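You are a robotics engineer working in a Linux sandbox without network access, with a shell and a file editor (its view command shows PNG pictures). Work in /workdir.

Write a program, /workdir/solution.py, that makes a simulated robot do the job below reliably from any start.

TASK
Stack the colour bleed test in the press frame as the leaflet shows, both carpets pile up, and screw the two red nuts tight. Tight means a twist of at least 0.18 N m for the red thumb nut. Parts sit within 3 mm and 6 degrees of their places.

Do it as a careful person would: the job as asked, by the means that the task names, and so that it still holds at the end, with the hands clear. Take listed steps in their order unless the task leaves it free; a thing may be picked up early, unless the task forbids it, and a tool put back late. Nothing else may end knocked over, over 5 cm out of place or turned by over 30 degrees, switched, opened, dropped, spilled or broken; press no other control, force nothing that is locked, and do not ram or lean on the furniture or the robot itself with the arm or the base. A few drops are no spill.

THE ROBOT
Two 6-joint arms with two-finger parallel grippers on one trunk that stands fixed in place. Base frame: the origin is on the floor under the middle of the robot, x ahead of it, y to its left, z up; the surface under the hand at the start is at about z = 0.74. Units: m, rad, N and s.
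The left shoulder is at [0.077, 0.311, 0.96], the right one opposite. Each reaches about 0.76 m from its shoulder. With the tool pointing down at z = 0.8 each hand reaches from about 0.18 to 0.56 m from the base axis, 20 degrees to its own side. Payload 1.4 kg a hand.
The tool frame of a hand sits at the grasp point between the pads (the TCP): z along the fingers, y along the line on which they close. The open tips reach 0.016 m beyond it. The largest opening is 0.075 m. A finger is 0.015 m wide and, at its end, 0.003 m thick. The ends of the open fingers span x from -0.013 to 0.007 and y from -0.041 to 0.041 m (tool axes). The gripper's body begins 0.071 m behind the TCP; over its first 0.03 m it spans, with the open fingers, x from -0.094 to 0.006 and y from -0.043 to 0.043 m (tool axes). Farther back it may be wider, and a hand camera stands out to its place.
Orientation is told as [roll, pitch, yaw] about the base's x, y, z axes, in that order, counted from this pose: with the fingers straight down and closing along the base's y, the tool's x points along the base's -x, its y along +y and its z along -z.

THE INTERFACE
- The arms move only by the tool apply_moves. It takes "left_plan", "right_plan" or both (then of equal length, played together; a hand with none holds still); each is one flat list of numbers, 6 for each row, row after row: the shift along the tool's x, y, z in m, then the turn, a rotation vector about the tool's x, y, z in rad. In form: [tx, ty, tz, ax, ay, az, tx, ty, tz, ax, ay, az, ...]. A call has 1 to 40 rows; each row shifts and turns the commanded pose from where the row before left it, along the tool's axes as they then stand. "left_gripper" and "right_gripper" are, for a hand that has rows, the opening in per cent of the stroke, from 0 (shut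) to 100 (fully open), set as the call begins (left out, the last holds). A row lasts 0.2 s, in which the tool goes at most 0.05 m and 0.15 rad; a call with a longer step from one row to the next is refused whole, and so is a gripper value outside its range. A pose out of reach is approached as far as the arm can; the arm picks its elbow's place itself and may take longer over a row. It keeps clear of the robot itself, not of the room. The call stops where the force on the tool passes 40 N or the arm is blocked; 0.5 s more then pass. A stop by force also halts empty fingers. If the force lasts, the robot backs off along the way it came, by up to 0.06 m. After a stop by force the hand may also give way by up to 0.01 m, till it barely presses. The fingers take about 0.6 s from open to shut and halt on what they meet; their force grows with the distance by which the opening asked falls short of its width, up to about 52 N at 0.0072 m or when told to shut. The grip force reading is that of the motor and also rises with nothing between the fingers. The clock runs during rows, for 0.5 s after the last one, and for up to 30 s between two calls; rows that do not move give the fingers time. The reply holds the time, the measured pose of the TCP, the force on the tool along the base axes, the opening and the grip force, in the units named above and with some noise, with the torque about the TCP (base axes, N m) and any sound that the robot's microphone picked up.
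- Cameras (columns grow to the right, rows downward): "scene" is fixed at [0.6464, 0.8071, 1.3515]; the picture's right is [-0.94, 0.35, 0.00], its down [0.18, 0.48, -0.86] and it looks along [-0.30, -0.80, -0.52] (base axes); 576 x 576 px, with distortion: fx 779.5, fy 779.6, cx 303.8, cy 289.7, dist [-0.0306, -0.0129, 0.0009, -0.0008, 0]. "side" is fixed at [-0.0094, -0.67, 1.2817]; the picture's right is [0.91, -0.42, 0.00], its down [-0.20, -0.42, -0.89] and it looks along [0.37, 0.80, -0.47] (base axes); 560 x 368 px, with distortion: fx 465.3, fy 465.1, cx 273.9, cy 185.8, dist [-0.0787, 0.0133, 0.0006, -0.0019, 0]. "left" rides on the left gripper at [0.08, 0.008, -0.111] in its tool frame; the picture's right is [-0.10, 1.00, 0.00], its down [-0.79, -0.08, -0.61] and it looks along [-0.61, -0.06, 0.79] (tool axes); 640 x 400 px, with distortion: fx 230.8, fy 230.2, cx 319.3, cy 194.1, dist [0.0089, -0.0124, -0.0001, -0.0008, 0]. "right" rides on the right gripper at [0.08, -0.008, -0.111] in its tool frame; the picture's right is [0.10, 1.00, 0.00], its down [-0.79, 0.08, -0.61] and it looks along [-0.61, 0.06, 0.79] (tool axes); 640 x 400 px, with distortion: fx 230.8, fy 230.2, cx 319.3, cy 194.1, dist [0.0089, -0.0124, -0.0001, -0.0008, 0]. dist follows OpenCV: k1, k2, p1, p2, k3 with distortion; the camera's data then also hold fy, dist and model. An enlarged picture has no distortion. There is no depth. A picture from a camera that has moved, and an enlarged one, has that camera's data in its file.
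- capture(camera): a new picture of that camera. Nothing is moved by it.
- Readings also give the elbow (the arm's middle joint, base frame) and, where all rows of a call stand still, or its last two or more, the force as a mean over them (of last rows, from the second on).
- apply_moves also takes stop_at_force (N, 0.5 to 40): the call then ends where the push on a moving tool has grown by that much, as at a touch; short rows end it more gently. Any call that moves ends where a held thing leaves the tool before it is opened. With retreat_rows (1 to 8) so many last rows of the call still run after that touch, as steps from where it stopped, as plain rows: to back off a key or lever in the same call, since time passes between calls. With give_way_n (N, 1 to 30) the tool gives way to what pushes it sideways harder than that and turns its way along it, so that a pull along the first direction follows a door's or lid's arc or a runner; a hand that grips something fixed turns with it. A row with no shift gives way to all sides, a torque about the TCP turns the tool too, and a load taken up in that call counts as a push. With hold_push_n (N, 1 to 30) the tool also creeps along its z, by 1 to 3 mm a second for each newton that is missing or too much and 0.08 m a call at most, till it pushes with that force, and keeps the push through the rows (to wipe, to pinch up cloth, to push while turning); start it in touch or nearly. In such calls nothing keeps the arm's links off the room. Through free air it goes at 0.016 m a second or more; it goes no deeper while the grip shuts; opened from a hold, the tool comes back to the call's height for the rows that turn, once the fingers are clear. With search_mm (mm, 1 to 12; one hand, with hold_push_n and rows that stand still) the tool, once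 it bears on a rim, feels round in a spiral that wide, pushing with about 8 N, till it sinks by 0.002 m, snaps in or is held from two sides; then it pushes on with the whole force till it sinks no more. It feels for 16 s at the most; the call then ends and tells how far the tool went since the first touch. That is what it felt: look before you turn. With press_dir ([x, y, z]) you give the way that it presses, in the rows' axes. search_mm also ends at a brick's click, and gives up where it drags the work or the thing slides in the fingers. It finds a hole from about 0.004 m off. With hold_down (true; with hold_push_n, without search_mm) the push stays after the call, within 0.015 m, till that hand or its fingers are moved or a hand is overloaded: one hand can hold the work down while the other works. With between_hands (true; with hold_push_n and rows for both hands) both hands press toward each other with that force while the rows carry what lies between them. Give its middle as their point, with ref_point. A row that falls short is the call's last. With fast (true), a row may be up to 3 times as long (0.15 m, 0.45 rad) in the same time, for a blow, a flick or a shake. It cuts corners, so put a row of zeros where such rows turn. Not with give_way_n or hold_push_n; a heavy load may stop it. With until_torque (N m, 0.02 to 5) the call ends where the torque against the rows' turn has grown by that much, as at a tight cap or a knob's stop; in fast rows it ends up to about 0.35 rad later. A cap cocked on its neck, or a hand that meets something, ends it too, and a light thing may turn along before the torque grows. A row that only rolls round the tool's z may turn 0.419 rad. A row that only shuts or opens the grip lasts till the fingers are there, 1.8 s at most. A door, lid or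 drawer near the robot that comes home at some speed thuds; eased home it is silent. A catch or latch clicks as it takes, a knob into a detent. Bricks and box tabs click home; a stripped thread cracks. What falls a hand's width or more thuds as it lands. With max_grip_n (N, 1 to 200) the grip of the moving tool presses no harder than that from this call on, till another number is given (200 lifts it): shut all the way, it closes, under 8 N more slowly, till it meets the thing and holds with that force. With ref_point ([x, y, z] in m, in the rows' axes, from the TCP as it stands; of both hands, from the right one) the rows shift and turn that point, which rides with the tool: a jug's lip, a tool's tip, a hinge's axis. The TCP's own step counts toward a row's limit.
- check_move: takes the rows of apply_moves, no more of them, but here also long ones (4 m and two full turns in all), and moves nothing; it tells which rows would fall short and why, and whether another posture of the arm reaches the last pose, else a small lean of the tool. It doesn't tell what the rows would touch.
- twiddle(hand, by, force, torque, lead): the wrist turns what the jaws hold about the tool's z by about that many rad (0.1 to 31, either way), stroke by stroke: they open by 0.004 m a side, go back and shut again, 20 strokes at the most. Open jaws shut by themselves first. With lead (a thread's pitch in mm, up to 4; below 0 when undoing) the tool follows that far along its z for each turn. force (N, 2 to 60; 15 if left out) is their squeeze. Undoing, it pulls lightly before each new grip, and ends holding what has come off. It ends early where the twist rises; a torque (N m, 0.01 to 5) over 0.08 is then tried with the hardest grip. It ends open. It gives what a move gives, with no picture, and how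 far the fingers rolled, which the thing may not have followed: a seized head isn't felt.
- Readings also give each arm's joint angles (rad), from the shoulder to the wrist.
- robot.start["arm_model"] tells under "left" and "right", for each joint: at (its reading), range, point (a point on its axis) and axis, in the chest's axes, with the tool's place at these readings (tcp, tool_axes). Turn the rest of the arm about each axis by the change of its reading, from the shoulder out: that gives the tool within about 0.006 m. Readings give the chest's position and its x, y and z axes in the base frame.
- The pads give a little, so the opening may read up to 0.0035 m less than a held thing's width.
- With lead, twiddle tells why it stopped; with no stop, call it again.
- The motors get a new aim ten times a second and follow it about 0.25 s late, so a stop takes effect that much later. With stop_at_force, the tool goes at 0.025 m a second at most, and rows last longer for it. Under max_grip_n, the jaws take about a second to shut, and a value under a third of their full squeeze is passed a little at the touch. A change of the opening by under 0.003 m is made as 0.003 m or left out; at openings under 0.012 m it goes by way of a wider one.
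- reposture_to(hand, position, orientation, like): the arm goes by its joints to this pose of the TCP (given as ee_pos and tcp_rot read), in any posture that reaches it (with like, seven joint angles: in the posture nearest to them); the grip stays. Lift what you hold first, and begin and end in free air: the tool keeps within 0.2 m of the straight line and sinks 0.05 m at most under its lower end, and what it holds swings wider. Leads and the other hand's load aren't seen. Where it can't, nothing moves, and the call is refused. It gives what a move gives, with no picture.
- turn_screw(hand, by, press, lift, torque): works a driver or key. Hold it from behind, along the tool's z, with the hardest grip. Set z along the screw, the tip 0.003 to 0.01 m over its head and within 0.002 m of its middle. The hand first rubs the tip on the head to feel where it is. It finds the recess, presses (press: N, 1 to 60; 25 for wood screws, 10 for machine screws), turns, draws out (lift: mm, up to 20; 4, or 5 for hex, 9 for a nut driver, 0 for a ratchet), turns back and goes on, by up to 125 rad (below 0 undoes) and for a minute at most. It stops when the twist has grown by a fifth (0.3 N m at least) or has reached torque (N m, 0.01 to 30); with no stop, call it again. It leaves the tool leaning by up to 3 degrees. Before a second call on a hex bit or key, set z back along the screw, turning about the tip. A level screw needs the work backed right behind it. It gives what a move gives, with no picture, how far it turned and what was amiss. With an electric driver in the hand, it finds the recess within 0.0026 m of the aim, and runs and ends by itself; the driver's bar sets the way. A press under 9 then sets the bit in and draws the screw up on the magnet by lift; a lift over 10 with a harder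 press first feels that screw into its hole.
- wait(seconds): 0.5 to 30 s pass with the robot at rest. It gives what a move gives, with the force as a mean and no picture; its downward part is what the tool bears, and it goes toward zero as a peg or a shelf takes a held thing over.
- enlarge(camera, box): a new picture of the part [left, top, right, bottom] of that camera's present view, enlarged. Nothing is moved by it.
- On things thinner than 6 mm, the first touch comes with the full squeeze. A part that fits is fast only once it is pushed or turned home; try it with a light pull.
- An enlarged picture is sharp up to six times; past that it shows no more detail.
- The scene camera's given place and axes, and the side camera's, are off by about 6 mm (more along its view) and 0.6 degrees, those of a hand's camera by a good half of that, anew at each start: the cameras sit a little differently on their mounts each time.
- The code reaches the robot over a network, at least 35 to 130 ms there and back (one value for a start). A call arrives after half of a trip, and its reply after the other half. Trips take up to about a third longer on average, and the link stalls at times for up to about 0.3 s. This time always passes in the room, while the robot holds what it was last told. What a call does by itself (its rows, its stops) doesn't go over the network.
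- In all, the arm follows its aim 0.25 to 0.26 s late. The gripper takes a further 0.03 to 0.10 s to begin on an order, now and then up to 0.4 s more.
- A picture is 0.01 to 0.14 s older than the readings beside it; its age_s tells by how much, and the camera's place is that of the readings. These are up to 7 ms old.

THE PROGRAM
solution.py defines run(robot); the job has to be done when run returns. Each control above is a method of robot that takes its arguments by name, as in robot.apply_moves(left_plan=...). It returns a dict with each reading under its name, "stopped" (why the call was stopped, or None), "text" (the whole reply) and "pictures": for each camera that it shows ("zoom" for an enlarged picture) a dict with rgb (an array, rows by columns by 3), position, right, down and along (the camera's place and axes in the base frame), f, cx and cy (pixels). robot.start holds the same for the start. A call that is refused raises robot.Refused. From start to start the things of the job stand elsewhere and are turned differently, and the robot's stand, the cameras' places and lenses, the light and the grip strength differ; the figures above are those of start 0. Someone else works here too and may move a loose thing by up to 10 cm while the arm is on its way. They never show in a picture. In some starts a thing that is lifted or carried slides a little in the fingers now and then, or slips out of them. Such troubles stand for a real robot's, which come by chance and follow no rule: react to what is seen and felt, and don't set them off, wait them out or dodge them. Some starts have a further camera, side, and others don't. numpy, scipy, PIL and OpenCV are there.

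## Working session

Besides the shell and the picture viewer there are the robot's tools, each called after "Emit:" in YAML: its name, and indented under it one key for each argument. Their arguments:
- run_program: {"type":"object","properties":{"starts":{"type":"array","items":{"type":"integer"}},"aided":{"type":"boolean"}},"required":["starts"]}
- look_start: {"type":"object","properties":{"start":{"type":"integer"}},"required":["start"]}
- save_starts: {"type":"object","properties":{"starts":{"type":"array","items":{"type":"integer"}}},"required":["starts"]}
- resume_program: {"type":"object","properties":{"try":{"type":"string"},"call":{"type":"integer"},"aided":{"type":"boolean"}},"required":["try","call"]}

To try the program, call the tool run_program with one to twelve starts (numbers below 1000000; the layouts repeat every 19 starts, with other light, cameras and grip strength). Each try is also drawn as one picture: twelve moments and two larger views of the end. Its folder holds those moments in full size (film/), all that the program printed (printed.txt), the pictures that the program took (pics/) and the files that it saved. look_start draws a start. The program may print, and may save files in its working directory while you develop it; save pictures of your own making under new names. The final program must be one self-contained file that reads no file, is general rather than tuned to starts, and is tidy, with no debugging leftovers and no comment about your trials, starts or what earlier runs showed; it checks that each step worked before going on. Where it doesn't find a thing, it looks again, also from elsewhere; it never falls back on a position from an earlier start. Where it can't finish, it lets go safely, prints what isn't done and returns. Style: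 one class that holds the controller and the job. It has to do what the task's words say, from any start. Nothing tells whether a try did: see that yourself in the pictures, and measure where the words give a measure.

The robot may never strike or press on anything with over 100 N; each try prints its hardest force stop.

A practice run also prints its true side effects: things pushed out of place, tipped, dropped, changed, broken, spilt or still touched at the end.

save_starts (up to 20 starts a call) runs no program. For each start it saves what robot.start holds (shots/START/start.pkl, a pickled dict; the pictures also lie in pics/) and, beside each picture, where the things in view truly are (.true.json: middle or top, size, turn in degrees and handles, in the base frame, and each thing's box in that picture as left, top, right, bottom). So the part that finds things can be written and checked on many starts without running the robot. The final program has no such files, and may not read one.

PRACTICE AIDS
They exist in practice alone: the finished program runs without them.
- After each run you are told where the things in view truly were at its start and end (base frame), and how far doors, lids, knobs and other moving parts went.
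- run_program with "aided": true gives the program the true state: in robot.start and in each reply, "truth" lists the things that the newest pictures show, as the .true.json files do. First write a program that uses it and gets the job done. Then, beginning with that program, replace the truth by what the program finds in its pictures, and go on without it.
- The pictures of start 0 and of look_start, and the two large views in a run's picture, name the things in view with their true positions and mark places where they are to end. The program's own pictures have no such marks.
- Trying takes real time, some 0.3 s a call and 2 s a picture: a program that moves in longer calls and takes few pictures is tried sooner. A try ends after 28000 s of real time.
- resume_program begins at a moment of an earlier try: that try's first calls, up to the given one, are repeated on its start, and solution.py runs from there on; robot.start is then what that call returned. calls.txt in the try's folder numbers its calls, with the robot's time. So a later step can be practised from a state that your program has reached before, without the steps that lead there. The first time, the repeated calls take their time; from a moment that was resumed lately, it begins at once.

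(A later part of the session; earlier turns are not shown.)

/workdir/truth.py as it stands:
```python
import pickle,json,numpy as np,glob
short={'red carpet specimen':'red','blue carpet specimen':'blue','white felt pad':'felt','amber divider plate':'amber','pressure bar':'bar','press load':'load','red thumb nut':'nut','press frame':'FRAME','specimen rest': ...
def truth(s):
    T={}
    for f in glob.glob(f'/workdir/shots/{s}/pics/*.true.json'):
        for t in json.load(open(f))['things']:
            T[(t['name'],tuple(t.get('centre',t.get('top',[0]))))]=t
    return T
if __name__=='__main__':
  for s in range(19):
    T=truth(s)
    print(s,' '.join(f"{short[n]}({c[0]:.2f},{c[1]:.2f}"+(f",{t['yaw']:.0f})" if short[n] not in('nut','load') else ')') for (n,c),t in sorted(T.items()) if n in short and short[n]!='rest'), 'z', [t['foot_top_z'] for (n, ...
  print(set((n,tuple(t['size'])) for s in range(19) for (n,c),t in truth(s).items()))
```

```bash
cd /workdir && ls && wc -l core.py job_*.py devbase.py dv.py && cat core.py
```

```text
cal1.pkl
core.py
devbase.py
dv.py
e4.py
e5.py
job_a.py
kin.py
lib.py
mk.sh
montage.py
old
pics
runs
shots
solution.py
start0
t10.py
t11.py
t12.py
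t13.py
t14.py
t15.py
t16.py
t8.py
t9.py
truth.py
view
vis0.py
  495 core.py
  213 job_a.py
   52 devbase.py
   36 dv.py
  796 total
"""Stacks the colour bleed test in its press frame and tightens the two thumb nuts.

The arms' readings are some degrees off, so each arm is calibrated on the press frame with its own
hand camera, and every grasp and placement is steered by fitting shape models to fresh pictures.
"""
from types import SimpleNamespace

import cv2
import numpy as np
from scipy.ndimage import maximum_filter1d
from scipy.spatial import ConvexHull
from scipy.spatial.transform import Rotation

# ---------------------------------------------------------------------------------------- geometry

UP = np.array([0.0, 0.0, 1.0])
POINTING_DOWN = np.diag([-1.0, 1.0, -1.0])


def rotation(vector):
    vector = np.asarray(vector, float)
    return Rotation.from_rotvec(vector.reshape(-1, 3)).as_matrix().reshape(vector.shape + (3,))


def rotation_vector(matrix):
    return Rotation.from_matrix(matrix.reshape(-1, 3, 3)).as_rotvec().reshape(matrix.shape[:-1])


def pose(place=(0, 0, 0), axes=np.eye(3)):
    place = np.asarray(place, float)
    result = np.zeros(np.broadcast_shapes(place.shape[:-1], axes.shape[:-2]) + (4, 4))
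    result[..., :3, :3], result[..., :3, 3], result[..., 3, 3] = axes, place, 1
    return result


def turn(axis, angle):
    """Pose that turns about the x (0), y (1) or z (2) axis."""
    return pose(axes=rotation(np.multiply.outer(angle, np.eye(3)[axis])))


def inverse(frame):
    axes = np.swapaxes(frame[..., :3, :3], -1, -2)
    return pose(-(axes @ frame[..., :3, 3:])[..., 0], axes)


def carry(frame, points):
    return points @ np.swapaxes(frame[..., :3, :3], -1, -2) + frame[..., None, :3, 3]


def raised(frame, height):
    return pose(np.multiply.outer(height, UP)) @ frame


def nudged(frame, step):
    return pose(frame[:3, 3] + step[:3], rotation(step[3:]) @ frame[:3, :3])


def offset(frame, origin):
    """Shift and turn, in base axes, that lead from origin to frame."""
    turned = frame[..., :3, :3] @ np.swapaxes(origin[..., :3, :3], -1, -2)
    return np.concatenate([frame[..., :3, 3] - origin[..., :3, 3], rotation_vector(turned)], -1)


def heading(frame):
    return np.arctan2(frame[1, 0], frame[0, 0])


def lean(frame):
    return np.arccos(np.clip(frame[2, 2], -1, 1))


def box_around(points, margin):
    low, high = points.min(0) - margin, points.max(0) + margin
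    return np.array([(x, y, z) for x in (low[0], high[0]) for y in (low[1], high[1]) for z in (low[2], high[2])])


def hand_pose(place, yaw, tilt=0.0):
    """Fingers down, turned by yaw; tilt leans the wrist over to the camera's side."""
    return pose(place) @ turn(2, yaw) @ pose(axes=POINTING_DOWN) @ turn(1, -np.asarray(tilt))


def camera_pose(picture):
    axes = np.array([picture['right'], picture['down'], picture['along']]).T
    return pose(picture['position'], Rotation.from_matrix(axes).as_matrix())


# -------------------------------------------------------------------------------------- kinematics

def arm_chain(model, chest, side):
    """An arm's joint axes and its tool, with all joints at zero."""
    used = [i for i, (low, high) in enumerate(model['range']) if high > low]
    axes = np.array(model['axis'])[used]
    arm = SimpleNamespace(
        side=side, limits=np.array(model['range'])[used], points=np.array(model['point'])[used] + chest,
        axes=axes / np.linalg.norm(axes, axis=1)[:, None],
        tool=pose(np.add(model['tcp'], chest), Rotation.from_matrix(np.array(model['tool_axes']).T).as_matrix()))
    arm.tool, arm.points, arm.axes = forward(arm, -np.array(model['at'])[used])
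    return arm


def forward(arm, joints):
    """Tool pose, joint points and joint axes at these joint angles."""
    chain, points, axes = pose(np.zeros(joints.shape[:-1] + (3,))), [], []
    for i in range(6):
        points.append(carry(chain, arm.points[i][None])[..., 0, :])
        axes.append(chain[..., :3, :3] @ arm.axes[i])
        turned = rotation(joints[..., i, None] * arm.axes[i])
        chain = chain @ pose(arm.points[i] - turned @ arm.points[i], turned)
    return chain @ arm.tool, np.stack(points, -2), np.stack(axes, -2)


def backward(arm, tool):
    """Joint angles, elbow up, for a tool pose. Out of reach the elbow comes out straight."""
    base, shoulder, elbow, wrist, swivel, roll = arm.points
    upper, fore = elbow[2] - shoulder[2], np.hypot(*(wrist - elbow)[[0, 2]])
    x, z = tool[..., :3, 0], tool[..., :3, 2]
    centre = (tool[..., :3, 3] - abs(arm.tool[1, 3] - base[1]) * z - (arm.tool[0, 3] - roll[0]) * x
              - [base[0], base[1], shoulder[2]])
    azimuth = np.arctan2(centre[..., 1], centre[..., 0])
    across = np.stack([-np.sin(azimuth), np.cos(azimuth), 0 * azimuth], -1)
    pitch = np.arctan2((z * np.cross(across, UP)).sum(-1), z[..., 2]) % (2 * np.pi)
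    out = np.hypot(centre[..., 0], centre[..., 1]) - (shoulder[0] - base[0]) - (swivel[2] - wrist[2]) * np.sin(pitch)
    high = centre[..., 2] - (swivel[2] - wrist[2]) * np.cos(pitch)
    bend = np.arccos(np.clip((out ** 2 + high ** 2 - upper ** 2 - fore ** 2) / (2 * upper * fore), -1, 1))
    second = np.arctan2(out, high) - np.arctan2(fore * np.sin(bend), upper + fore * np.cos(bend))
    third = bend + np.arctan2(elbow[0] - wrist[0], wrist[2] - elbow[2])
    hinge = np.cross(across, z)
    twist = np.arctan2((np.cross(x, hinge) * z).sum(-1), (x * hinge).sum(-1))
    swing = np.arcsin(np.clip((z * across).sum(-1), -1, 1))
    return np.stack([-arm.side * azimuth, second, third, pitch - second - third,
                     np.pi / 2 + arm.side * swing, arm.side * twist], -1)


def joints_for(arm, tool):
    joints = backward(arm, tool)
    return 2 * joints - backward(arm, forward(arm, joints)[0])


def within_reach(arm, joints, margin=0.06):
    return (((joints > arm.limits[:, 0] + margin) & (joints < arm.limits[:, 1] - margin)).all(-1)
            & (joints[..., 2] > 0.42 + margin) & (joints[..., 2] < 2.6))


def paced(arm, knots, speed):
    """Joint angles, one set a row, along straight legs between knots, with a soft start and end."""
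    fine = np.vstack([knots[:1]] + [np.linspace(a, b, 9)[1:] for a, b in zip(knots, knots[1:])])
    tools = forward(arm, fine)[0]
    steps = offset(tools[1:], tools[:-1])
    lengths = np.maximum(np.linalg.norm(steps[:, :3], axis=1) / speed, np.linalg.norm(steps[:, 3:], axis=1) / 0.125)
    along = np.r_[0, np.cumsum(lengths + 1e-9)]
    count = int(np.ceil(along[-1])) + 2 * (along[-1] > 2)
    pace = np.minimum(np.minimum(np.arange(count) + 1, count - np.arange(count)) / 3, 1)
    marks = np.cumsum(pace) / pace.sum() * along[-1]
    return np.stack([np.interp(marks, along, column) for column in fine.T], 1)


def gravity_torques(arm, joints, payload):
    tool, points, axes = forward(arm, joints)
    masses = [(1.2, points[..., 2, :], 2), (1.0, points[..., 3, :], 3),
              (1.1, carry(tool, np.array([[-0.04, 0, -0.13]]))[..., 0, :], 6), (payload, tool[..., :3, 3], 6)]
    torques = np.zeros(joints.shape)
    for mass, place, borne_by in masses:
        levers = (np.cross(UP, place[..., None, :] - points) * axes).sum(-1)
        torques[..., :borne_by] += (9.81 * np.asarray(mass)[..., None] * levers)[..., :borne_by]
    return torques


def corrected(arm, errors, joints, ways, payload):
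    """The true tool pose, given errors of the joints' zeros, flex, backlash and the gripper's seat."""
    zeros, flex, backlash, seat = np.split(errors, 4, -1)
    true_joints = joints + zeros + flex * gravity_torques(arm, joints, payload) - backlash * ways
    return forward(arm, true_joints)[0] @ pose(seat[..., :3], rotation(seat[..., 3:]))


# ------------------------------------------------------------------------------------------ shapes

NOTHING, DARK, METAL, RED, BLUE, AMBER, FELT, PLAIN, HAND = range(9)


def solid(corners, material, weight=1.0, spacing=0.003, above=-1.0):
    """A convex solid: its planes, and samples of those edges that lie higher than `above`."""
    corners = np.array(corners, float)
    hull = ConvexHull(corners)
    normals, samples = hull.equations[:, :3], [np.zeros((0, 13))]
    for i, triangle in enumerate(hull.simplices):
        for k, j in enumerate(hull.neighbors[i]):
            if j > i and normals[i] @ normals[j] < 1 - 1e-6:
                a, b = corners[np.delete(triangle, k)]
                length = np.linalg.norm(b - a)
                count = max(1, round(length / spacing))
                shared = np.r_[(b - a) / length, normals[i], normals[j], weight * min(1, 2 * length / count / spacing)]
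                samples.append(np.c_[a + np.outer((np.arange(count) + 0.5) / count, b - a), np.tile(shared, (count, 1))])
    samples = np.vstack(samples)
    return SimpleNamespace(points=np.vstack([corners[::1 + len(corners) // 32], samples[::1 + len(samples) // 120, :3]]),
                           planes=np.unique(hull.equations.round(6), axis=0), material=material,
                           edges=samples[(samples[:, 2] > above) & (samples[:, 12] > 0)])


def block(xs, ys, zs, material, **options):
    return solid([(x, y, z) for x in xs for y in ys for z in zs], material, **options)


def slab(half_width, half_length, zs, material, x=0.0, **options):
    return block((x - half_width, x + half_width), (-half_length, half_length), zs, material, **options)


def drum(radius, zs, material, y=0.0, sides=32, **options):
    angles = np.arange(sides) * 2 * np.pi / sides
    return solid([(radius * np.cos(a), y + radius * np.sin(a), z) for z in zs for a in angles], material, **options)


PLATE_TOP, GUIDE_TOP, STUD_TOP, STUD_Y = 0.014, 0.050, 0.086, 0.072
BAR_THICKNESS, PEG_TOP = 0.008, 0.028
TIP = 0.016
OPENING = 0.075


def frame_shape():
    shape = [slab(0.0412, 0.0891, (0, PLATE_TOP), METAL, spacing=0.005, above=PLATE_TOP - 1e-4)]
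    for end in (1, -1):
        shape.append(block((-0.0268, 0.0268), (end * 0.0513, end * 0.0548), (PLATE_TOP, GUIDE_TOP), DARK))
        for side in (1, -1):
            shape.append(block((side * 0.0233, side * 0.0268), (end * 0.0374, end * 0.0548), (PLATE_TOP, GUIDE_TOP), DARK))
        shape.append(drum(0.004, (PLATE_TOP, STUD_TOP - 0.001), METAL, end * STUD_Y, sides=20, weight=0.7))
    return shape


def carpet_shape(colour):
    return [slab(0.022, 0.05, (0.003, 0.009), colour, spacing=0.002), slab(0.022, 0.05, (0, 0.003), PLAIN, weight=0)]


def sheet_shape(colour):
    return [slab(0.0218, 0.0498, (0, 0.006), colour, spacing=0.002, above=0.0059 if colour == FELT else -1.0)]


def bar_shape():
    top = BAR_THICKNESS
    return [slab(0.0215, 0.0875, (0, top), METAL, above=top - 1e-4),
            drum(0.005, (top, PEG_TOP - 0.001), METAL, sides=20, weight=0.4)] + [
        drum(0.005, (top - 1e-4, top + 5e-5), PLAIN, end * STUD_Y, sides=20, weight=2, above=top) for end in (1, -1)]


def load_shape():
    return [drum(0.025, (0.0004, 0.0396), DARK, sides=64), drum(0.008, (0.0396, 0.0504), DARK),
            drum(0.012, (0.0504, 0.0615), DARK)]


def nut_shape():
    return [drum(0.0138, (0.006, 0.02), RED, sides=48, spacing=0.0015), drum(0.009, (0, 0.006), RED, weight=0.3),
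            drum(0.0042, (0.0199, 0.02005), DARK, sides=24, above=0.02, spacing=0.0015)]


FINGER = [(0.0, -0.004, 0.0, 0.00285), (0.025, -0.026, 0.00035, 0.0075), (0.072, -0.064, 0.003, 0.027)]


def finger_shape(opening, material, margin=0.0, **options):
    """Both fingers. FINGER lists height over the tip, back edge, inner face and outer face."""
    shape = []
    for side in (1, -1):
        rings = [[(x, side * (y + opening / 2), TIP - height + margin) for x in (0.006 + margin, back - margin)
                  for y in (inner - margin, outer + margin)] for height, back, inner, outer in FINGER]
        shape += [solid(low + high, material, **options) for low, high in zip(rings, rings[1:])]
    return shape


def hand_shape(opening, margin=0.0):
    return finger_shape(opening, HAND, margin, spacing=0.004) + [
        slab(0.035 + margin, opening / 2 + 0.026, (-0.072, -0.056), HAND, x=-0.029, spacing=0.008),
        slab(0.05 + margin, 0.044, (-0.2, -0.071), HAND, x=-0.044, spacing=0.015),
        block((0, 0.097), (-0.021, 0.021), (-0.128, -0.098), HAND, spacing=0.008)]


def distance(shape, points):
    return np.min([(points @ part.planes[:, :3].T + part.planes[:, 3]).max(-1).min(-1) for part in shape], 0)


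def clearance(shape, places, scene):
    """The least gap between a shape at each of some poses and a scene of (shape, pose) pairs."""
    gaps, own = np.full(len(places), 0.05), np.vstack([part.points for part in shape])
    for other, place in scene:
        relative, theirs = inverse(place) @ places, np.vstack([part.points for part in other])
        moved = carry(relative, own)
        near = ((moved.max(1) > theirs.min(0) - 0.05) & (moved.min(1) < theirs.max(0) + 0.05)).all(1)
        if near.any():
            gaps[near] = np.min([gaps[near], distance(other, moved[near]),
                                 distance(shape, carry(inverse(relative[near]), theirs))], 0)
    return gaps


# ------------------------------------------------------------------------------------------ vision

EDGE_SIGNS = {AMBER: (0, 0, -1), BLUE: (0, 0, 1), RED: (0, 1, 0), DARK: (-1, 0, 0)}


def prepared(picture, camera):
    """An undistorted picture in channels of brightness, redness and blueness, with its camera."""
    lens = np.array([[picture['f'], 0, picture['cx']], [0, picture.get('fy', picture['f']), picture['cy']], [0, 0, 1]])
    rgb = np.ascontiguousarray(picture['rgb'])
    if picture.get('dist') is not None:
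        rgb = cv2.undistort(rgb, lens, np.array(picture['dist'], float))
    red, green, blue = cv2.split(cv2.GaussianBlur(rgb.astype(np.float32), (0, 0), 0.8))
    total = red + green + blue + 30
    channels = cv2.merge([total / 3, 2 * (red - green) / total, 3 * (blue - (red + green) / 2) / total])
    tints = cv2.merge([np.log(total / 3), np.log((red + 8) / (green + 8)), np.log((blue + 8) / (green + 8))])
    return SimpleNamespace(rgb=rgb, channels=channels, tints=tints, focal=lens[[0, 1], [0, 1]], centre=lens[:2, 2],
                           camera=camera)


def pixels(view, points):
    local = carry(inverse(view.camera), points)
    return local[:, :2] / np.maximum(local[:, 2:], 1e-3) * view.focal + view.centre, local[:, 2]


def inside(view, spots, border=3):
    return ((spots > border) & (spots < np.array(view.rgb.shape[1::-1]) - 1 - border)).all(-1)


def sample(image, spots):
    spots = spots.astype(np.float32)
    return cv2.remap(image, spots[..., 0], spots[..., 1], cv2.INTER_LINEAR, borderMode=cv2.BORDER_REPLICATE)


def cast(view, scene, spots):
    """Depth, material and surface normal met at each pixel, in a scene of (shape, pose) pairs."""
    rays = np.c_[(spots - view.centre) / view.focal, np.ones(len(spots))] @ view.camera[:3, :3].T
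    depth, material, normal = np.full(len(rays), np.inf), np.zeros(len(rays), int), np.zeros((len(rays), 3))
    for shape, place in scene:
        eye, local = carry(inverse(place), view.camera[None, :3, 3])[0], rays @ place[:3, :3]
        for part in shape:
            rate = local @ part.planes[:, :3].T + 1e-12
            crossing = -(part.planes @ np.r_[eye, 1]) / rate
            entries = np.where(rate < 0, crossing, -np.inf)
            entry = entries.max(1)
            hit = (entry > 0) & (entry < depth) & (entry < np.where(rate < 0, np.inf, crossing).min(1))
            depth[hit], material[hit] = entry[hit], part.material
            normal[hit] = part.planes[entries[hit].argmax(1), :3]
    return depth, material, normal


def outline(view, shape, place, others):
    """The edge points of a shape that the view should show, and how they move with the shape's pose."""
    edges = np.vstack([part.edges for part in shape])
    to_eye = carry(inverse(place), view.camera[None, :3, 3]) - edges[:, :3]
    first, second = (to_eye * edges[:, 6:9]).sum(1) > 0, (to_eye * edges[:, 9:12]).sum(1) > 0
    edges = edges[(first != second) | (first & ((edges[:, 6:9] * edges[:, 9:12]).sum(1) < 0.8))]
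    points = carry(place, edges[:, :3])
    spots, depth = pixels(view, points)
    along = pixels(view, points + 1e-4 * edges[:, 3:6] @ place[:3, :3].T)[0] - spots
    length = np.linalg.norm(along, axis=1) + 1e-9
    normals = np.c_[-along[:, 1], along[:, 0]] / length[:, None]
    weights = edges[:, 12] * np.clip(length * depth / (1e-4 * view.focal[0]), 0, 1)
    scene = [(shape, place)] + list(others)
    met, material, face = (a.reshape((3, len(spots)) + a.shape[1:]) for a in cast(
        view, scene, np.vstack([spots - 1.5 * normals, spots + 1.5 * normals, spots])))
    creased = ((face[0] * face[1]).sum(1) < 0.8) & np.isin(material[0], (METAL, FELT))
    keep = (inside(view, spots) & (depth > 0.02) & (met[2] > depth - 0.001) & (material != HAND).all(0)
            & ((material[0] != material[1]) | creased))
    slope = np.c_[normals * view.focal, -(normals * (spots - view.centre)).sum(1)] / depth[:, None]
    slope = slope @ view.camera[:3, :3].T
    return SimpleNamespace(spots=spots[keep], normals=normals[keep], weights=weights[keep], sides=material[:2, keep],
                           jacobian=np.c_[slope, np.cross(points - place[:3, 3], slope)][keep], points=points[keep])


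def edge_strengths(view, line, reach):
    """How much each pixel across each outline point looks like the expected edge."""
    steps = np.arange(-reach - 1, reach + 2)[None, :, None] * line.normals[:, None]
    along = line.normals[:, ::-1] * [1, -1]
    strips = sum(sample(view.channels, (line.spots + k * along)[:, None] + steps) for k in (-2, 0, 2)) / 3
    change = strips[:, 2:] - strips[:, :-2]
    change[..., 0] *= 1.7 / (cv2.blur(strips[..., 0], (15, 1))[:, 1:-1] + 10)
    strengths = np.linalg.norm(change, axis=2)
    for material, sign in EDGE_SIGNS.items():
        for side, way in zip(line.sides, (-1, 1)):
            strengths[side == material] = np.maximum(0, way * change[side == material] @ np.array(sign, np.float32))
    return strengths


def edge_candidates(strengths):
    """Offsets and merits of the four clearest edges across each outline point."""
    middle = strengths[:, 1:-1]
    peaks = np.where((middle > strengths[:, :-2]) & (middle >= strengths[:, 2:]), middle, 0)
    rows, best = np.arange(len(peaks))[:, None], np.argsort(-peaks, 1)[:, :4]
    before, at, after = (strengths[rows, best + k] for k in range(3))
    shift = np.clip(0.5 * (before - after) / np.minimum(before - 2 * at + after, -1e-9), -0.5, 0.5)
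    height = peaks[rows, best]
    merit = (height / (height + 0.05)) ** 2 * np.sqrt(height / (height[:, :1] + 1e-9))
    return best + 1 + shift - strengths.shape[1] // 2, merit


def spread(shift, turned, axes=np.eye(3)):
    """Square root of a pose's covariance, from its deviations along and about some axes."""
    result = np.zeros((6, 6))
    result[:3, :3], result[3:, 3:] = axes * shift, axes * turned
    return result


def hunt(view, shape, place, others, doubt):
    """The pose, among many drawn from the doubt about it, whose outline lies best on edges."""
    line = outline(view, shape, place, others)
    if len(line.spots) < 10:
        return place
    pick, random = slice(None, None, 1 + len(line.spots) // 250), np.random.default_rng(0)
    slopes = line.jacobian[pick] @ doubt
    reach = int(np.clip(3 * np.linalg.norm(slopes, axis=1).max(), 5, 150))
    strengths = edge_strengths(view, line, reach)[pick]
    strengths = strengths / (strengths + 0.15)
    best = np.zeros((1, 6))
    for width in (1.1, 0.4, 0.15):
        tries = best[random.integers(len(best), size=2500)] + random.normal(0, width, (2500, 6))
        slack = 1 + 2 * int(width * reach / 20)
        widened = cv2.blur(maximum_filter1d(strengths, slack, axis=1), (slack + 2, 1))
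        found = np.take_along_axis(widened, np.clip((slopes @ tries.T).round().astype(int) + reach, 0, 2 * reach), 1)
        best = tries[np.argsort(0.003 * (tries ** 2).sum(1) - np.average(found, 0, line.weights[pick] + 1e-9))[:12]]
    return nudged(place, doubt @ best[0])


def fit(view, shape, guess, others, doubt):
    """Fits a shape's pose to a view. The score is the share of its outline found on edges."""
    place = hunt(view, shape, guess, others, doubt)
    prior = np.linalg.inv(doubt @ doubt.T)
    for reach in (7, 4, 2.5):
        line = outline(view, shape, place, others)
        if len(line.spots) < 10:
            return SimpleNamespace(pose=guess, score=0.0, information=np.zeros((6, 6)), line=line)
        offsets, merits = edge_candidates(edge_strengths(view, line, int(1.5 * reach) + 2))
        step, drift = np.zeros(6), offset(place, guess)
        for width in np.geomspace(0.7 * reach, 0.35 * reach, 6):
            odds = merits * np.exp(-0.5 * ((offsets - (line.jacobian @ step)[:, None]) / width) ** 2)
            line.support = odds.sum(1) / (odds.sum(1) + 0.1)
            line.aims = (odds * offsets).sum(1) / (odds.sum(1) + 1e-12)
            pull = line.jacobian.T * line.weights * line.support * 0.2 / width ** 2
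            information = pull @ line.jacobian
            step = np.linalg.solve(information + prior, pull @ line.aims - prior @ drift)
        place = nudged(place, step)
    return SimpleNamespace(pose=place, score=np.average(line.support, weights=line.weights + 1e-9),
                           information=information, line=line)


GRID_STEP = 0.003
GRID = np.stack(np.meshgrid(np.arange(0.13, 0.8, GRID_STEP), np.arange(-0.48, 0.48, GRID_STEP), indexing='ij'), -1)


def top_view(view, height):
    """A view's tints on a level grid at some height, and where on the grid they can be seen."""
    spots, depth = pixels(view, np.c_[GRID.reshape(-1, 2), np.full(GRID[..., 0].size, height)])
    spots, depth = spots.reshape(GRID.shape), depth.reshape(GRID.shape[:2])
    if not hasattr(view, 'free'):
        coarse = np.stack(np.meshgrid(*(np.arange(2, size, 4) for size in view.rgb.shape[1::-1])), -1)
        hidden = cast(view, view.blinds, coarse.reshape(-1, 2))[1].reshape(coarse.shape[:2]) == HAND
        view.free = cv2.resize(1 - cv2.dilate(hidden.astype(np.float32), None), view.rgb.shape[1::-1])
    return sample(view.tints, spots), inside(view, spots) & (depth > 0.02) & (sample(view.free, spots) > 0.9)


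def likeness(tints, colour):
    return np.exp(-0.5 * (((tints - colour[0]) / colour[1]) ** 2).sum(-1) ** 2 / 4)


def oblong_probes(half_width, half_length):
    """Probe points within an oblong, and in a group outside each of its sides."""
    marks = np.linspace(-1, 1, 5)
    inner = [(x * (half_width - 0.005), y * (half_length - 0.006)) for x in marks[::2] for y in marks]
    outer = [[(side * (half_width + 0.007), 0.8 * half_length * mark) for mark in marks] for side in (1, -1)] + [
        [(0.7 * half_width * mark, side * (half_length + 0.007)) for mark in marks] for side in (1, -1)]
    return np.array(inner), np.array(outer), np.radians(np.arange(-90, 90, 4))


def ring_probes(inner_radius, outer_radius):
    ring = np.stack([np.cos(np.arange(16) * np.pi / 8), np.sin(np.arange(16) * np.pi / 8)], 1)
    return ring * inner_radius, ring[None] * outer_radius, np.zeros(1)


def candidates(views, kind, foot, count=4):
    """The places where the views, laid over each other, best show a kind of thing standing at some height."""
    total, weight = np.zeros(GRID.shape[:2]), np.full(GRID.shape[:2], 1e-6)
    for view in views:
        tints, seen = top_view(view, foot + kind.top)
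        share = seen / (((GRID - view.camera[:2, 3]) ** 2).sum(-1) + 0.05) ** 2
        total, weight = total + share * likeness(tints - view.table, kind.colour), weight + share
    merged = np.where(weight > 1e-3, total / weight, 0.3).astype(np.float32)
    cells = np.argwhere(cv2.blur(merged * (weight > 1e-3), (7, 7)) > 0.35)[:, ::-1]
    cells = cells[::1 + len(cells) // 30000]
    if not len(cells):
        return []
    inner, outer, yaws = kind.probes
    scores = []
    for yaw in yaws:
        values = [sample(merged, cells[:, None] + (points @ turn(2, yaw)[:2, :2].T)[:, ::-1] / GRID_STEP).mean(1)
                  for points in [inner, *outer]]
        scores.append(values[0] - 0.5 * np.max(values[1:], 0) - 0.5 * np.mean(values[1:], 0))
    places, best, found = GRID[cells[:, 1], cells[:, 0]], np.max(scores, 0), []
    while len(found) < count and best.max() > 0.25:
        i = best.argmax()
        found.append((best[i], pose([*places[i], foot]) @ turn(2, yaws[np.argmax(scores, 0)[i]])))
        best = np.where(np.linalg.norm(places - places[i], axis=1) < 0.027, 0, best)
    return found
```

```bash
cd /workdir && cat job_a.py && cat devbase.py && cat mk.sh && cat e4.py
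```

```text
# --------------------------------------------------------------------------------------------- job

TABLE = 0.74
JOINT_STIFFNESS = np.array([80.0, 80, 80, 40, 20, 20])
ARM_DOUBT = np.r_[[0.03, 0.03, 0.03, 0.04, 0.04, 0.07], [0, 0.005, 0.008, 0.03, 0.03, 0.03], [0.0015] * 6,
                  [0.001] * 3, [0.007] * 3]
FRAME_DOUBT = np.array([0.05, 0.05, 0.002, 0, 0, 0.2])
FRAME_VIEWS = [(0, 0, 0, 0.17), (40, 15, 0, 0.16), (20, 25, 0.7, 0.18), (-10, 10, -0.8, 0.18), (-45, -10, 0, 0.14),
               (-45, 35, 0, 0.16), (-90, 5, 0.6, 0.17), (-90, 30, 0, 0.17), (-90, 15, 0, 0.13)]
TABLE_VIEWS = [(0.30, 0.18, 0.94, 0, -8), (0.42, 0.20, 0.96, 0, 10), (0.37, 0.02, 0.95, -70, 15), (0.33, 0.24, 0.95, -90, 5)]
REST_TOP = 0.012


def kind(name, shape, colour, latitude, top, probes, **more):
    return SimpleNamespace(name=name, shape=shape, colour=np.array([colour, latitude]), top=top, probes=probes, **more)


PAD_PROBES = oblong_probes(0.022, 0.05)
FRAME = kind('press frame', frame_shape(), (-0.3, -0.06, 0.16), (1.1, 0.07, 0.055), 0.014, oblong_probes(0.042, 0.09))
LEAFLET = kind('leaflet', [solid([(x, y, z) for x, z in ((0, 0), (0.193, 0.265), (0.193, 0)) for y in (-0.6, 0.6)], PLAIN,
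                                 spacing=0.05)], (0.25, -0.06, 0.12), (0.4, 0.07, 0.05), 0.0,
               (np.array([(x, y) for x in (0.003, 0.009) for y in np.linspace(-0.18, 0.18, 13)]),
                np.array([[(-0.005, y) for y in np.linspace(-0.18, 0.18, 13)]]), np.radians(np.arange(-24, 25, 1.5))))
RED_CARPET = kind('red carpet', carpet_shape(RED), (-0.8, 0.55, 0.16), (0.45, 0.2, 0.09), 0.009, PAD_PROBES)
BLUE_CARPET = kind('blue carpet', carpet_shape(BLUE), (-0.7, -0.17, 0.53), (0.5, 0.12, 0.16), 0.009, PAD_PROBES)
FELT_PAD = kind('white felt', sheet_shape(FELT), (0.3, -0.06, 0.125), (0.3, 0.07, 0.045), 0.006, PAD_PROBES)
AMBER_PLATE = kind('amber plate', sheet_shape(AMBER), (-0.12, 0.17, -0.85), (0.45, 0.15, 0.3), 0.006, PAD_PROBES)
BAR = kind('pressure bar', bar_shape(), (0.15, -0.07, 0.17), (0.45, 0.07, 0.06), 0.008, oblong_probes(0.022, 0.088))
LOAD = kind('press load', load_shape(), (-0.95, -0.06, 0.16), (0.4, 0.09, 0.1), 0.04, ring_probes(0.018, 0.034))
NUT = kind('thumb nut', nut_shape(), (-0.4, 0.78, 0.04), (0.45, 0.28, 0.1), 0.02, ring_probes(0.009, 0.021))


class Trouble(Exception):
    """A step did not work out."""


class BleedTestJob:
    def __init__(self, robot):
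        self.robot, self.reading = robot, robot.start
        self.hands = [self.new_hand('left', 1), self.new_hand('right', -1)]
        self.frame = SimpleNamespace(name='frame', shape=frame_shape(), pose=None)
        self.things = []
        self.furniture = [([block((0, 1), (-1, 1), (TABLE - 0.2, TABLE), PLAIN, spacing=1)], np.eye(4)),
                          ([block((-0.1, 0.175), (-0.41, 0.41), (0.805, 0.873), HAND, spacing=0.01)], np.eye(4))]

    def new_hand(self, name, side):
        start = self.robot.start
        hand = SimpleNamespace(
            name=name, side=side, arm=arm_chain(start['arm_model'][name], start['chest position'], side),
            errors=np.zeros(len(ARM_DOUBT)), sightings=[], ways=np.zeros(6), payload=0.0,
            held=None, grip=None, opening=OPENING)
        hand.command = hand.goal = self.read_pose(hand)
        hand.joints = joints_for(hand.arm, hand.command)
        hand.mount = hand.stated_mount = inverse(hand.command) @ camera_pose(start['pictures'][name])
        return hand

    # ----------------------------------------------------------------------------- the arms' true poses

    def read_pose(self, hand):
        axes = Rotation.from_euler('xyz', self.reading[hand.name + '_tcp_rot']).as_matrix() @ POINTING_DOWN
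        return pose(self.reading[hand.name + '_ee_pos'], axes)

    def tool(self, hand, joints=None):
        """Where the tool truly is at these joint readings, or at the present ones."""
        return corrected(hand.arm, hand.errors, hand.joints if joints is None else joints, hand.ways, hand.payload)

    def aim(self, hand, tool):
        """The joint readings that put the tool truly at this pose."""
        joints = wanted = backward(hand.arm, tool)
        for _ in range(4):
            joints = joints + wanted - backward(hand.arm, self.tool(hand, joints))
        return joints

    def calibrate(self):
        """Fits both arms' errors and the frame's pose to all sightings of the frame."""
        doubt, count = np.r_[FRAME_DOUBT, ARM_DOUBT, ARM_DOUBT], len(ARM_DOUBT)

        def misfits(errors):
            frames = pose(self.frame_guess[:3, 3] + errors[:, :3], rotation(errors[:, 3:6]) @ self.frame_guess[:3, :3])
            parts = []
            for i, hand in enumerate(self.hands):
                if hand.sightings:
                    joints, ways, payload, seen, whitening = map(np.array, zip(*hand.sightings))
                    own = errors[:, None, 6 + i * count:6 + (i + 1) * count]
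                    found = corrected(hand.arm, own, joints, ways, payload) @ hand.mount @ seen
                    parts.append((whitening @ offset(found, frames[:, None])[..., None])[..., 0])
            return np.concatenate(parts, 1)

        scaled = np.r_[offset(self.frame.pose, self.frame_guess), self.hands[0].errors, self.hands[1].errors]
        scaled = scaled / np.maximum(doubt, 1e-9)
        for round_ in range(4):
            values = misfits((scaled + 1e-3 * np.eye(len(doubt) + 1, len(doubt), -1)) * doubt)
            trust = 1 / np.sqrt(1 + (round_ > 1) * (values[0] ** 2).sum(1, keepdims=True) / 25)
            slopes = ((values[1:] - values[0]) * trust).reshape(len(doubt), -1) / 1e-3
            scaled -= np.linalg.solve(slopes @ slopes.T + np.eye(len(doubt)), slopes @ (values[0] * trust).ravel() + scaled)
        frame_step, self.hands[0].errors, self.hands[1].errors = np.split(scaled * doubt, [6, 6 + count])
        self.frame.pose = nudged(self.frame_guess, frame_step)

    # ------------------------------------------------------------------------------------------ moving

    def send(self, hand, commands, **options):
        """Leads the commanded pose through these poses. Tells whether the call ran to its end."""
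        steps = inverse(np.concatenate([hand.command[None], commands[:-1]])) @ commands
        rows = np.c_[steps[:, :3, 3], rotation_vector(steps[:, :3, :3])]
        self.reading = self.robot.apply_moves(**{hand.name + '_plan': rows.ravel().tolist()}, **options)
        before, hand.joints = hand.joints, joints_for(hand.arm, self.read_pose(hand))
        hand.ways = np.clip(hand.ways + (hand.joints - before) / 0.002, -1, 1)
        hand.opening = self.reading[hand.name + '_gripper_width']
        finished = not self.reading['stopped'] and 'out of reach' not in self.reading['text']
        hand.command = commands[-1] if finished else self.read_pose(hand)
        return finished

    def follow(self, hand, path, speed=0.03, **options):
        """Moves through a list of joint readings, allowing for the sag under the payload."""
        path = np.atleast_2d(path)
        sag = (gravity_torques(hand.arm, path, hand.payload) - gravity_torques(hand.arm, path, 0.0)) / JOINT_STIFFNESS
        knots = np.vstack([joints_for(hand.arm, hand.command), path - sag])
        commands = forward(hand.arm, paced(hand.arm, knots, speed))[0]
        hand.goal = self.tool(hand, path[-1])
        return all(self.send(hand, rows, **options) for rows in np.array_split(commands, 1 + len(commands) // 40))

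    def step(self, hand, goal, gain=0.8, speed=0.01, **options):
        """Moves straight to a near goal, making up for a share of the lag behind the last goal."""
        change = offset(goal, hand.goal) + gain * offset(hand.goal, self.tool(hand))
        joints = joints_for(hand.arm, hand.command)
        end = joints + self.aim(hand, nudged(self.tool(hand), change)) - hand.joints
        hand.goal = goal
        return self.send(hand, forward(hand.arm, paced(hand.arm, np.array([joints, end]), speed))[0], **options)

    def settle(self, hand, goal, tolerance=0.001, tries=4):
        """Corrects until the tool stands at the goal, and tells whether it does."""
        for attempt in range(tries + 1):
            error = offset(goal, self.tool(hand))
            if max(np.linalg.norm(error[:3]), 0.05 * np.linalg.norm(error[3:])) < tolerance:
                return True
            if attempt == tries or not self.step(hand, goal, gain=1.0):
                return False

    # ------------------------------------------------------------------------------------------ seeing

    def snap(self, hand, points=None):
        """A picture from the hand's camera, enlarged on some points if they are given."""
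        if points is None:
            picture = self.robot.capture(camera=hand.name)['pictures'][hand.name]
        else:
            lens = self.robot.start['pictures'][hand.name]
            local = carry(inverse(self.tool(hand) @ hand.mount), points)
            spots = local[:, :2] / np.maximum(local[:, 2:], 0.02) * lens['f'] + [lens['cx'], lens['cy']]
            size = np.array(lens['rgb'].shape[1::-1])
            low, high = np.clip(spots.min(0) - 8, 0, size), np.clip(spots.max(0) + 8, 0, size)
            half = size * max(((high - low) / size).max(), 0.2) / 2
            middle = np.clip((low + high) / 2, half, size - half)
            box = np.r_[middle - half, middle + half].round().astype(int).tolist()
            picture = self.robot.enlarge(camera=hand.name, box=box)['pictures']['zoom']
        return prepared(picture, self.tool(hand) @ hand.mount)

    def scene(self, hand, without=()):
        """All that can hide a thing from the hand's camera."""
        things = [(t.shape, t.pose) for t in [self.frame] + self.things
                  if t.pose is not None and not any(t is other for other in without)]
        return things + self.furniture[1:] + [(hand_shape(hand.opening, 0.0015), self.tool(hand))]

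    def sight_frame(self, hand, view, doubt):
        """Fits the frame in a view and, where that succeeds, keeps it for the calibration."""
        found = fit(view, self.frame.shape, self.frame.pose, self.scene(hand, [self.frame]), doubt)
        if found.score > 0.6:
            covariance = np.linalg.inv(found.information + np.eye(6)) + np.diag([0.0003 ** 2] * 3 + [0.002 ** 2] * 3)
            hand.sightings.append((hand.joints, hand.ways, hand.payload, inverse(view.camera) @ found.pose,
                                   np.linalg.inv(np.linalg.cholesky(covariance))))
            self.calibrate()
        return found

    def sight_fingers(self, hand):
        """Where the fingers lie from where the camera's mount puts them, in tool axes."""
        shape, tool = finger_shape(hand.opening, DARK, spacing=0.0015, above=-0.04), self.tool(hand)
        view = self.snap(hand, carry(tool, box_around(np.vstack([part.edges[:, :3] for part in shape]), 0.004)))
        found = fit(view, shape, tool, [], spread([0.003] * 3, [0.003] * 3))
        return (inverse(tool) @ found.pose)[:3, 3], found.score

    # ------------------------------------------------------------------------------------- first looks

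    def park(self, hand):
        self.follow(hand, self.aim(hand, hand_pose((0.24, 0.40 * hand.side, 0.98), 0.3 * hand.side)))

    def station(self, hand, place, yaw, tilt, sight=(0, 0, 0)):
        """Goes where the tool's point `sight` lies at a place, leaning over further if the reach needs it."""
        for more in range(0, 31, 5):
            turned = hand_pose(place, np.radians(yaw) * hand.side, np.radians(tilt + more))
            away = turned[:3, :3] @ [sight[0], sight[1] * hand.side, 1]
            joints = self.aim(hand, pose(away * sight[2] / away[2]) @ turned)
            if within_reach(hand.arm, joints):
                return self.follow(hand, joints)
        return False

    def learn_from_frame(self, hand):
        wide = 1 / (1 + len(hand.sightings)) ** 0.7
        points = carry(self.frame.pose, box_around(np.vstack([part.points for part in self.frame.shape]), 0.02 * wide))
        self.sight_frame(hand, self.snap(hand, points), spread([0.015 * wide] * 3, [0.05 * wide] * 3))

    def learn_arm(self, hand):
        """Looks at the frame from several sides, to calibrate the arm and its camera."""
        fingers = []
        for yaw, tilt, aside, height in FRAME_VIEWS:
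            if self.station(hand, self.frame.pose[:3, 3], yaw, tilt, (0.3, aside, height)):
                self.learn_from_frame(hand)
                if len(fingers) < 3:
                    fingers.append(self.sight_fingers(hand)[0])
        if len(hand.sightings) < 4:
            raise Trouble(f'the {hand.name} camera could not make out the press frame')
        hand.mount = pose(-np.median(fingers, 0)) @ hand.mount
        self.calibrate()


# ---- dev only
import pickle,time,traceback,sys
np.set_printoptions(precision=4,suppress=True,linewidth=220)
def say(*a): print(*a,file=open('out.txt','a'))
class Spy:
    def __init__(s,robot): s.r=robot; s.start=robot.start; s.Refused=robot.Refused; s.n=0; s.t=0; s.last=None; s.log=[]; s.truth=robot.start.get('truth')
    def __getattr__(s,name):
        def call(**k):
            r=getattr(s.r,name)(**k); s.n+=1; s.last=r; s.t=r.get('t',s.t)
            if 'truth' in r: s.truth=r['truth']
            s.log.append((name,k,{a:b for a,b in r.items() if a not in('pictures','text')}))
            if r.get('stopped') or 'out of reach' in r['text'] or 'sound' in r['text'] or 'heard' in r['text']:
                say('  !!',s.n,name,r.get('stopped'),[l for l in r['text'].split('\n') if not l.startswith(('left_','right_','chest','t:','truth')) and 'joints allow' not in l])
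            return r
        return call
_fit=fit
FITS=[]
def fit(view,*a,**k):
    m=_fit(view,*a,**k)
    if hasattr(view,'n'):
        if not hasattr(view,'im'): view.im=view.rgb.copy(); view.k=0
        for i,u in enumerate(m.line.spots):
            cv2.circle(view.im,tuple((u*16).astype(int)),10,(0,255,0) if hasattr(m.line,'support') and m.line.support[i]>.5 else (255,0,255),-1,cv2.LINE_AA,4)
        view.k+=1; cv2.putText(view.im,'%d: %.2f'%(view.n,m.score),(3,14*view.k),0,.5,(255,255,0),1)
        cv2.imwrite('v%04d.jpg'%view.n,view.im[:,:,::-1])
    return m
class Dev(BleedTestJob):
    def __init__(s,robot):
        super().__init__(Spy(robot)); s.views=[]
    def snap(s,hand,points=None):
        v=super().snap(hand,points); v.n=s.robot.n
        p=s.robot.last['pictures'][hand.name if points is None else 'zoom']
        s.views.append(dict(n=v.n,hand=hand.name,joints=hand.joints,ways=hand.ways,payload=hand.payload,opening=hand.opening,camera=v.camera,tool=s.tool(hand),focal=v.focal,centre=v.centre,full=points is None,truth=s.robot.last.get('truth'),tag=getattr(s,'tag',''),
            jpg=cv2.imencode('.jpg',v.rgb,[1,97])[1],drift=offset(camera_pose(p)@inverse(hand.stated_mount),s.read_pose(hand))))
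        return v
    def dump(s,name='state'):
        pickle.dump(dict({k:v for k,v in s.__dict__.items() if k not in('robot','views')},n=s.robot.n,start={k:v for k,v in s.robot.start.items()}),open(name+'.pkl','wb'))
    def finish_log(s):
        pickle.dump(s.views,open('views.pkl','wb')); pickle.dump(s.robot.log,open('log.pkl','wb'))
    def restore(s,path):
        d=pickle.load(open(path,'rb')); s.robot.n=d.pop('n'); s.robot.start=d.pop('start'); s.__dict__.update(d)
    @classmethod
    def resumed(cls,robot,path):
        s=cls.__new__(cls); s.robot=Spy(robot); s.views=[]; s.restore(path); return s
def guarded(job,body):
    t=time.time()
    try: body(job)
    except BaseException as e:
        say(traceback.format_exc()); print('EXC',repr(e)[:200])
    say('real',round(time.time()-t),'cpu',round(time.process_time()),'sim',job.robot.t,'calls',job.robot.n); job.finish_log()
#!/bin/bash
cd /workdir; cat core.py job_*.py devbase.py "$@" > solution.py; cat core.py job_*.py > lib.py; python -c "import solution"
class X(Dev):
    def sight_frame(s,hand,view,doubt):
        before=s.frame.pose; m=super().sight_frame(hand,view,doubt)
        say('frame',hand.name,view.n,round(m.score,2),(offset(m.pose,before)*1e3).round(1),'drift',(s.views[-1]['drift']*1e3).round(1)); return m
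def body(s):
    T=[t for t in s.robot.start['truth'] if t['name']=='press frame'][0]
    s.frame_guess=s.frame.pose=pose([*T['centre'][:2],TABLE])
    for h in s.hands: s.park(h)
    for h in s.hands:
        s.learn_arm(h); s.tag='survey'
        for x,y,z,yaw,tilt in TABLE_VIEWS:
            if s.station(h,(x,y*h.side,z),yaw,tilt): s.snap(h)
            else: say('skip',x,y)
        s.tag=''; s.park(h)
    for h in s.hands: say(h.name,len(h.sightings),(h.errors*1e3).round(1))
    s.dump()
def run(robot): guarded(X(robot),body)
```

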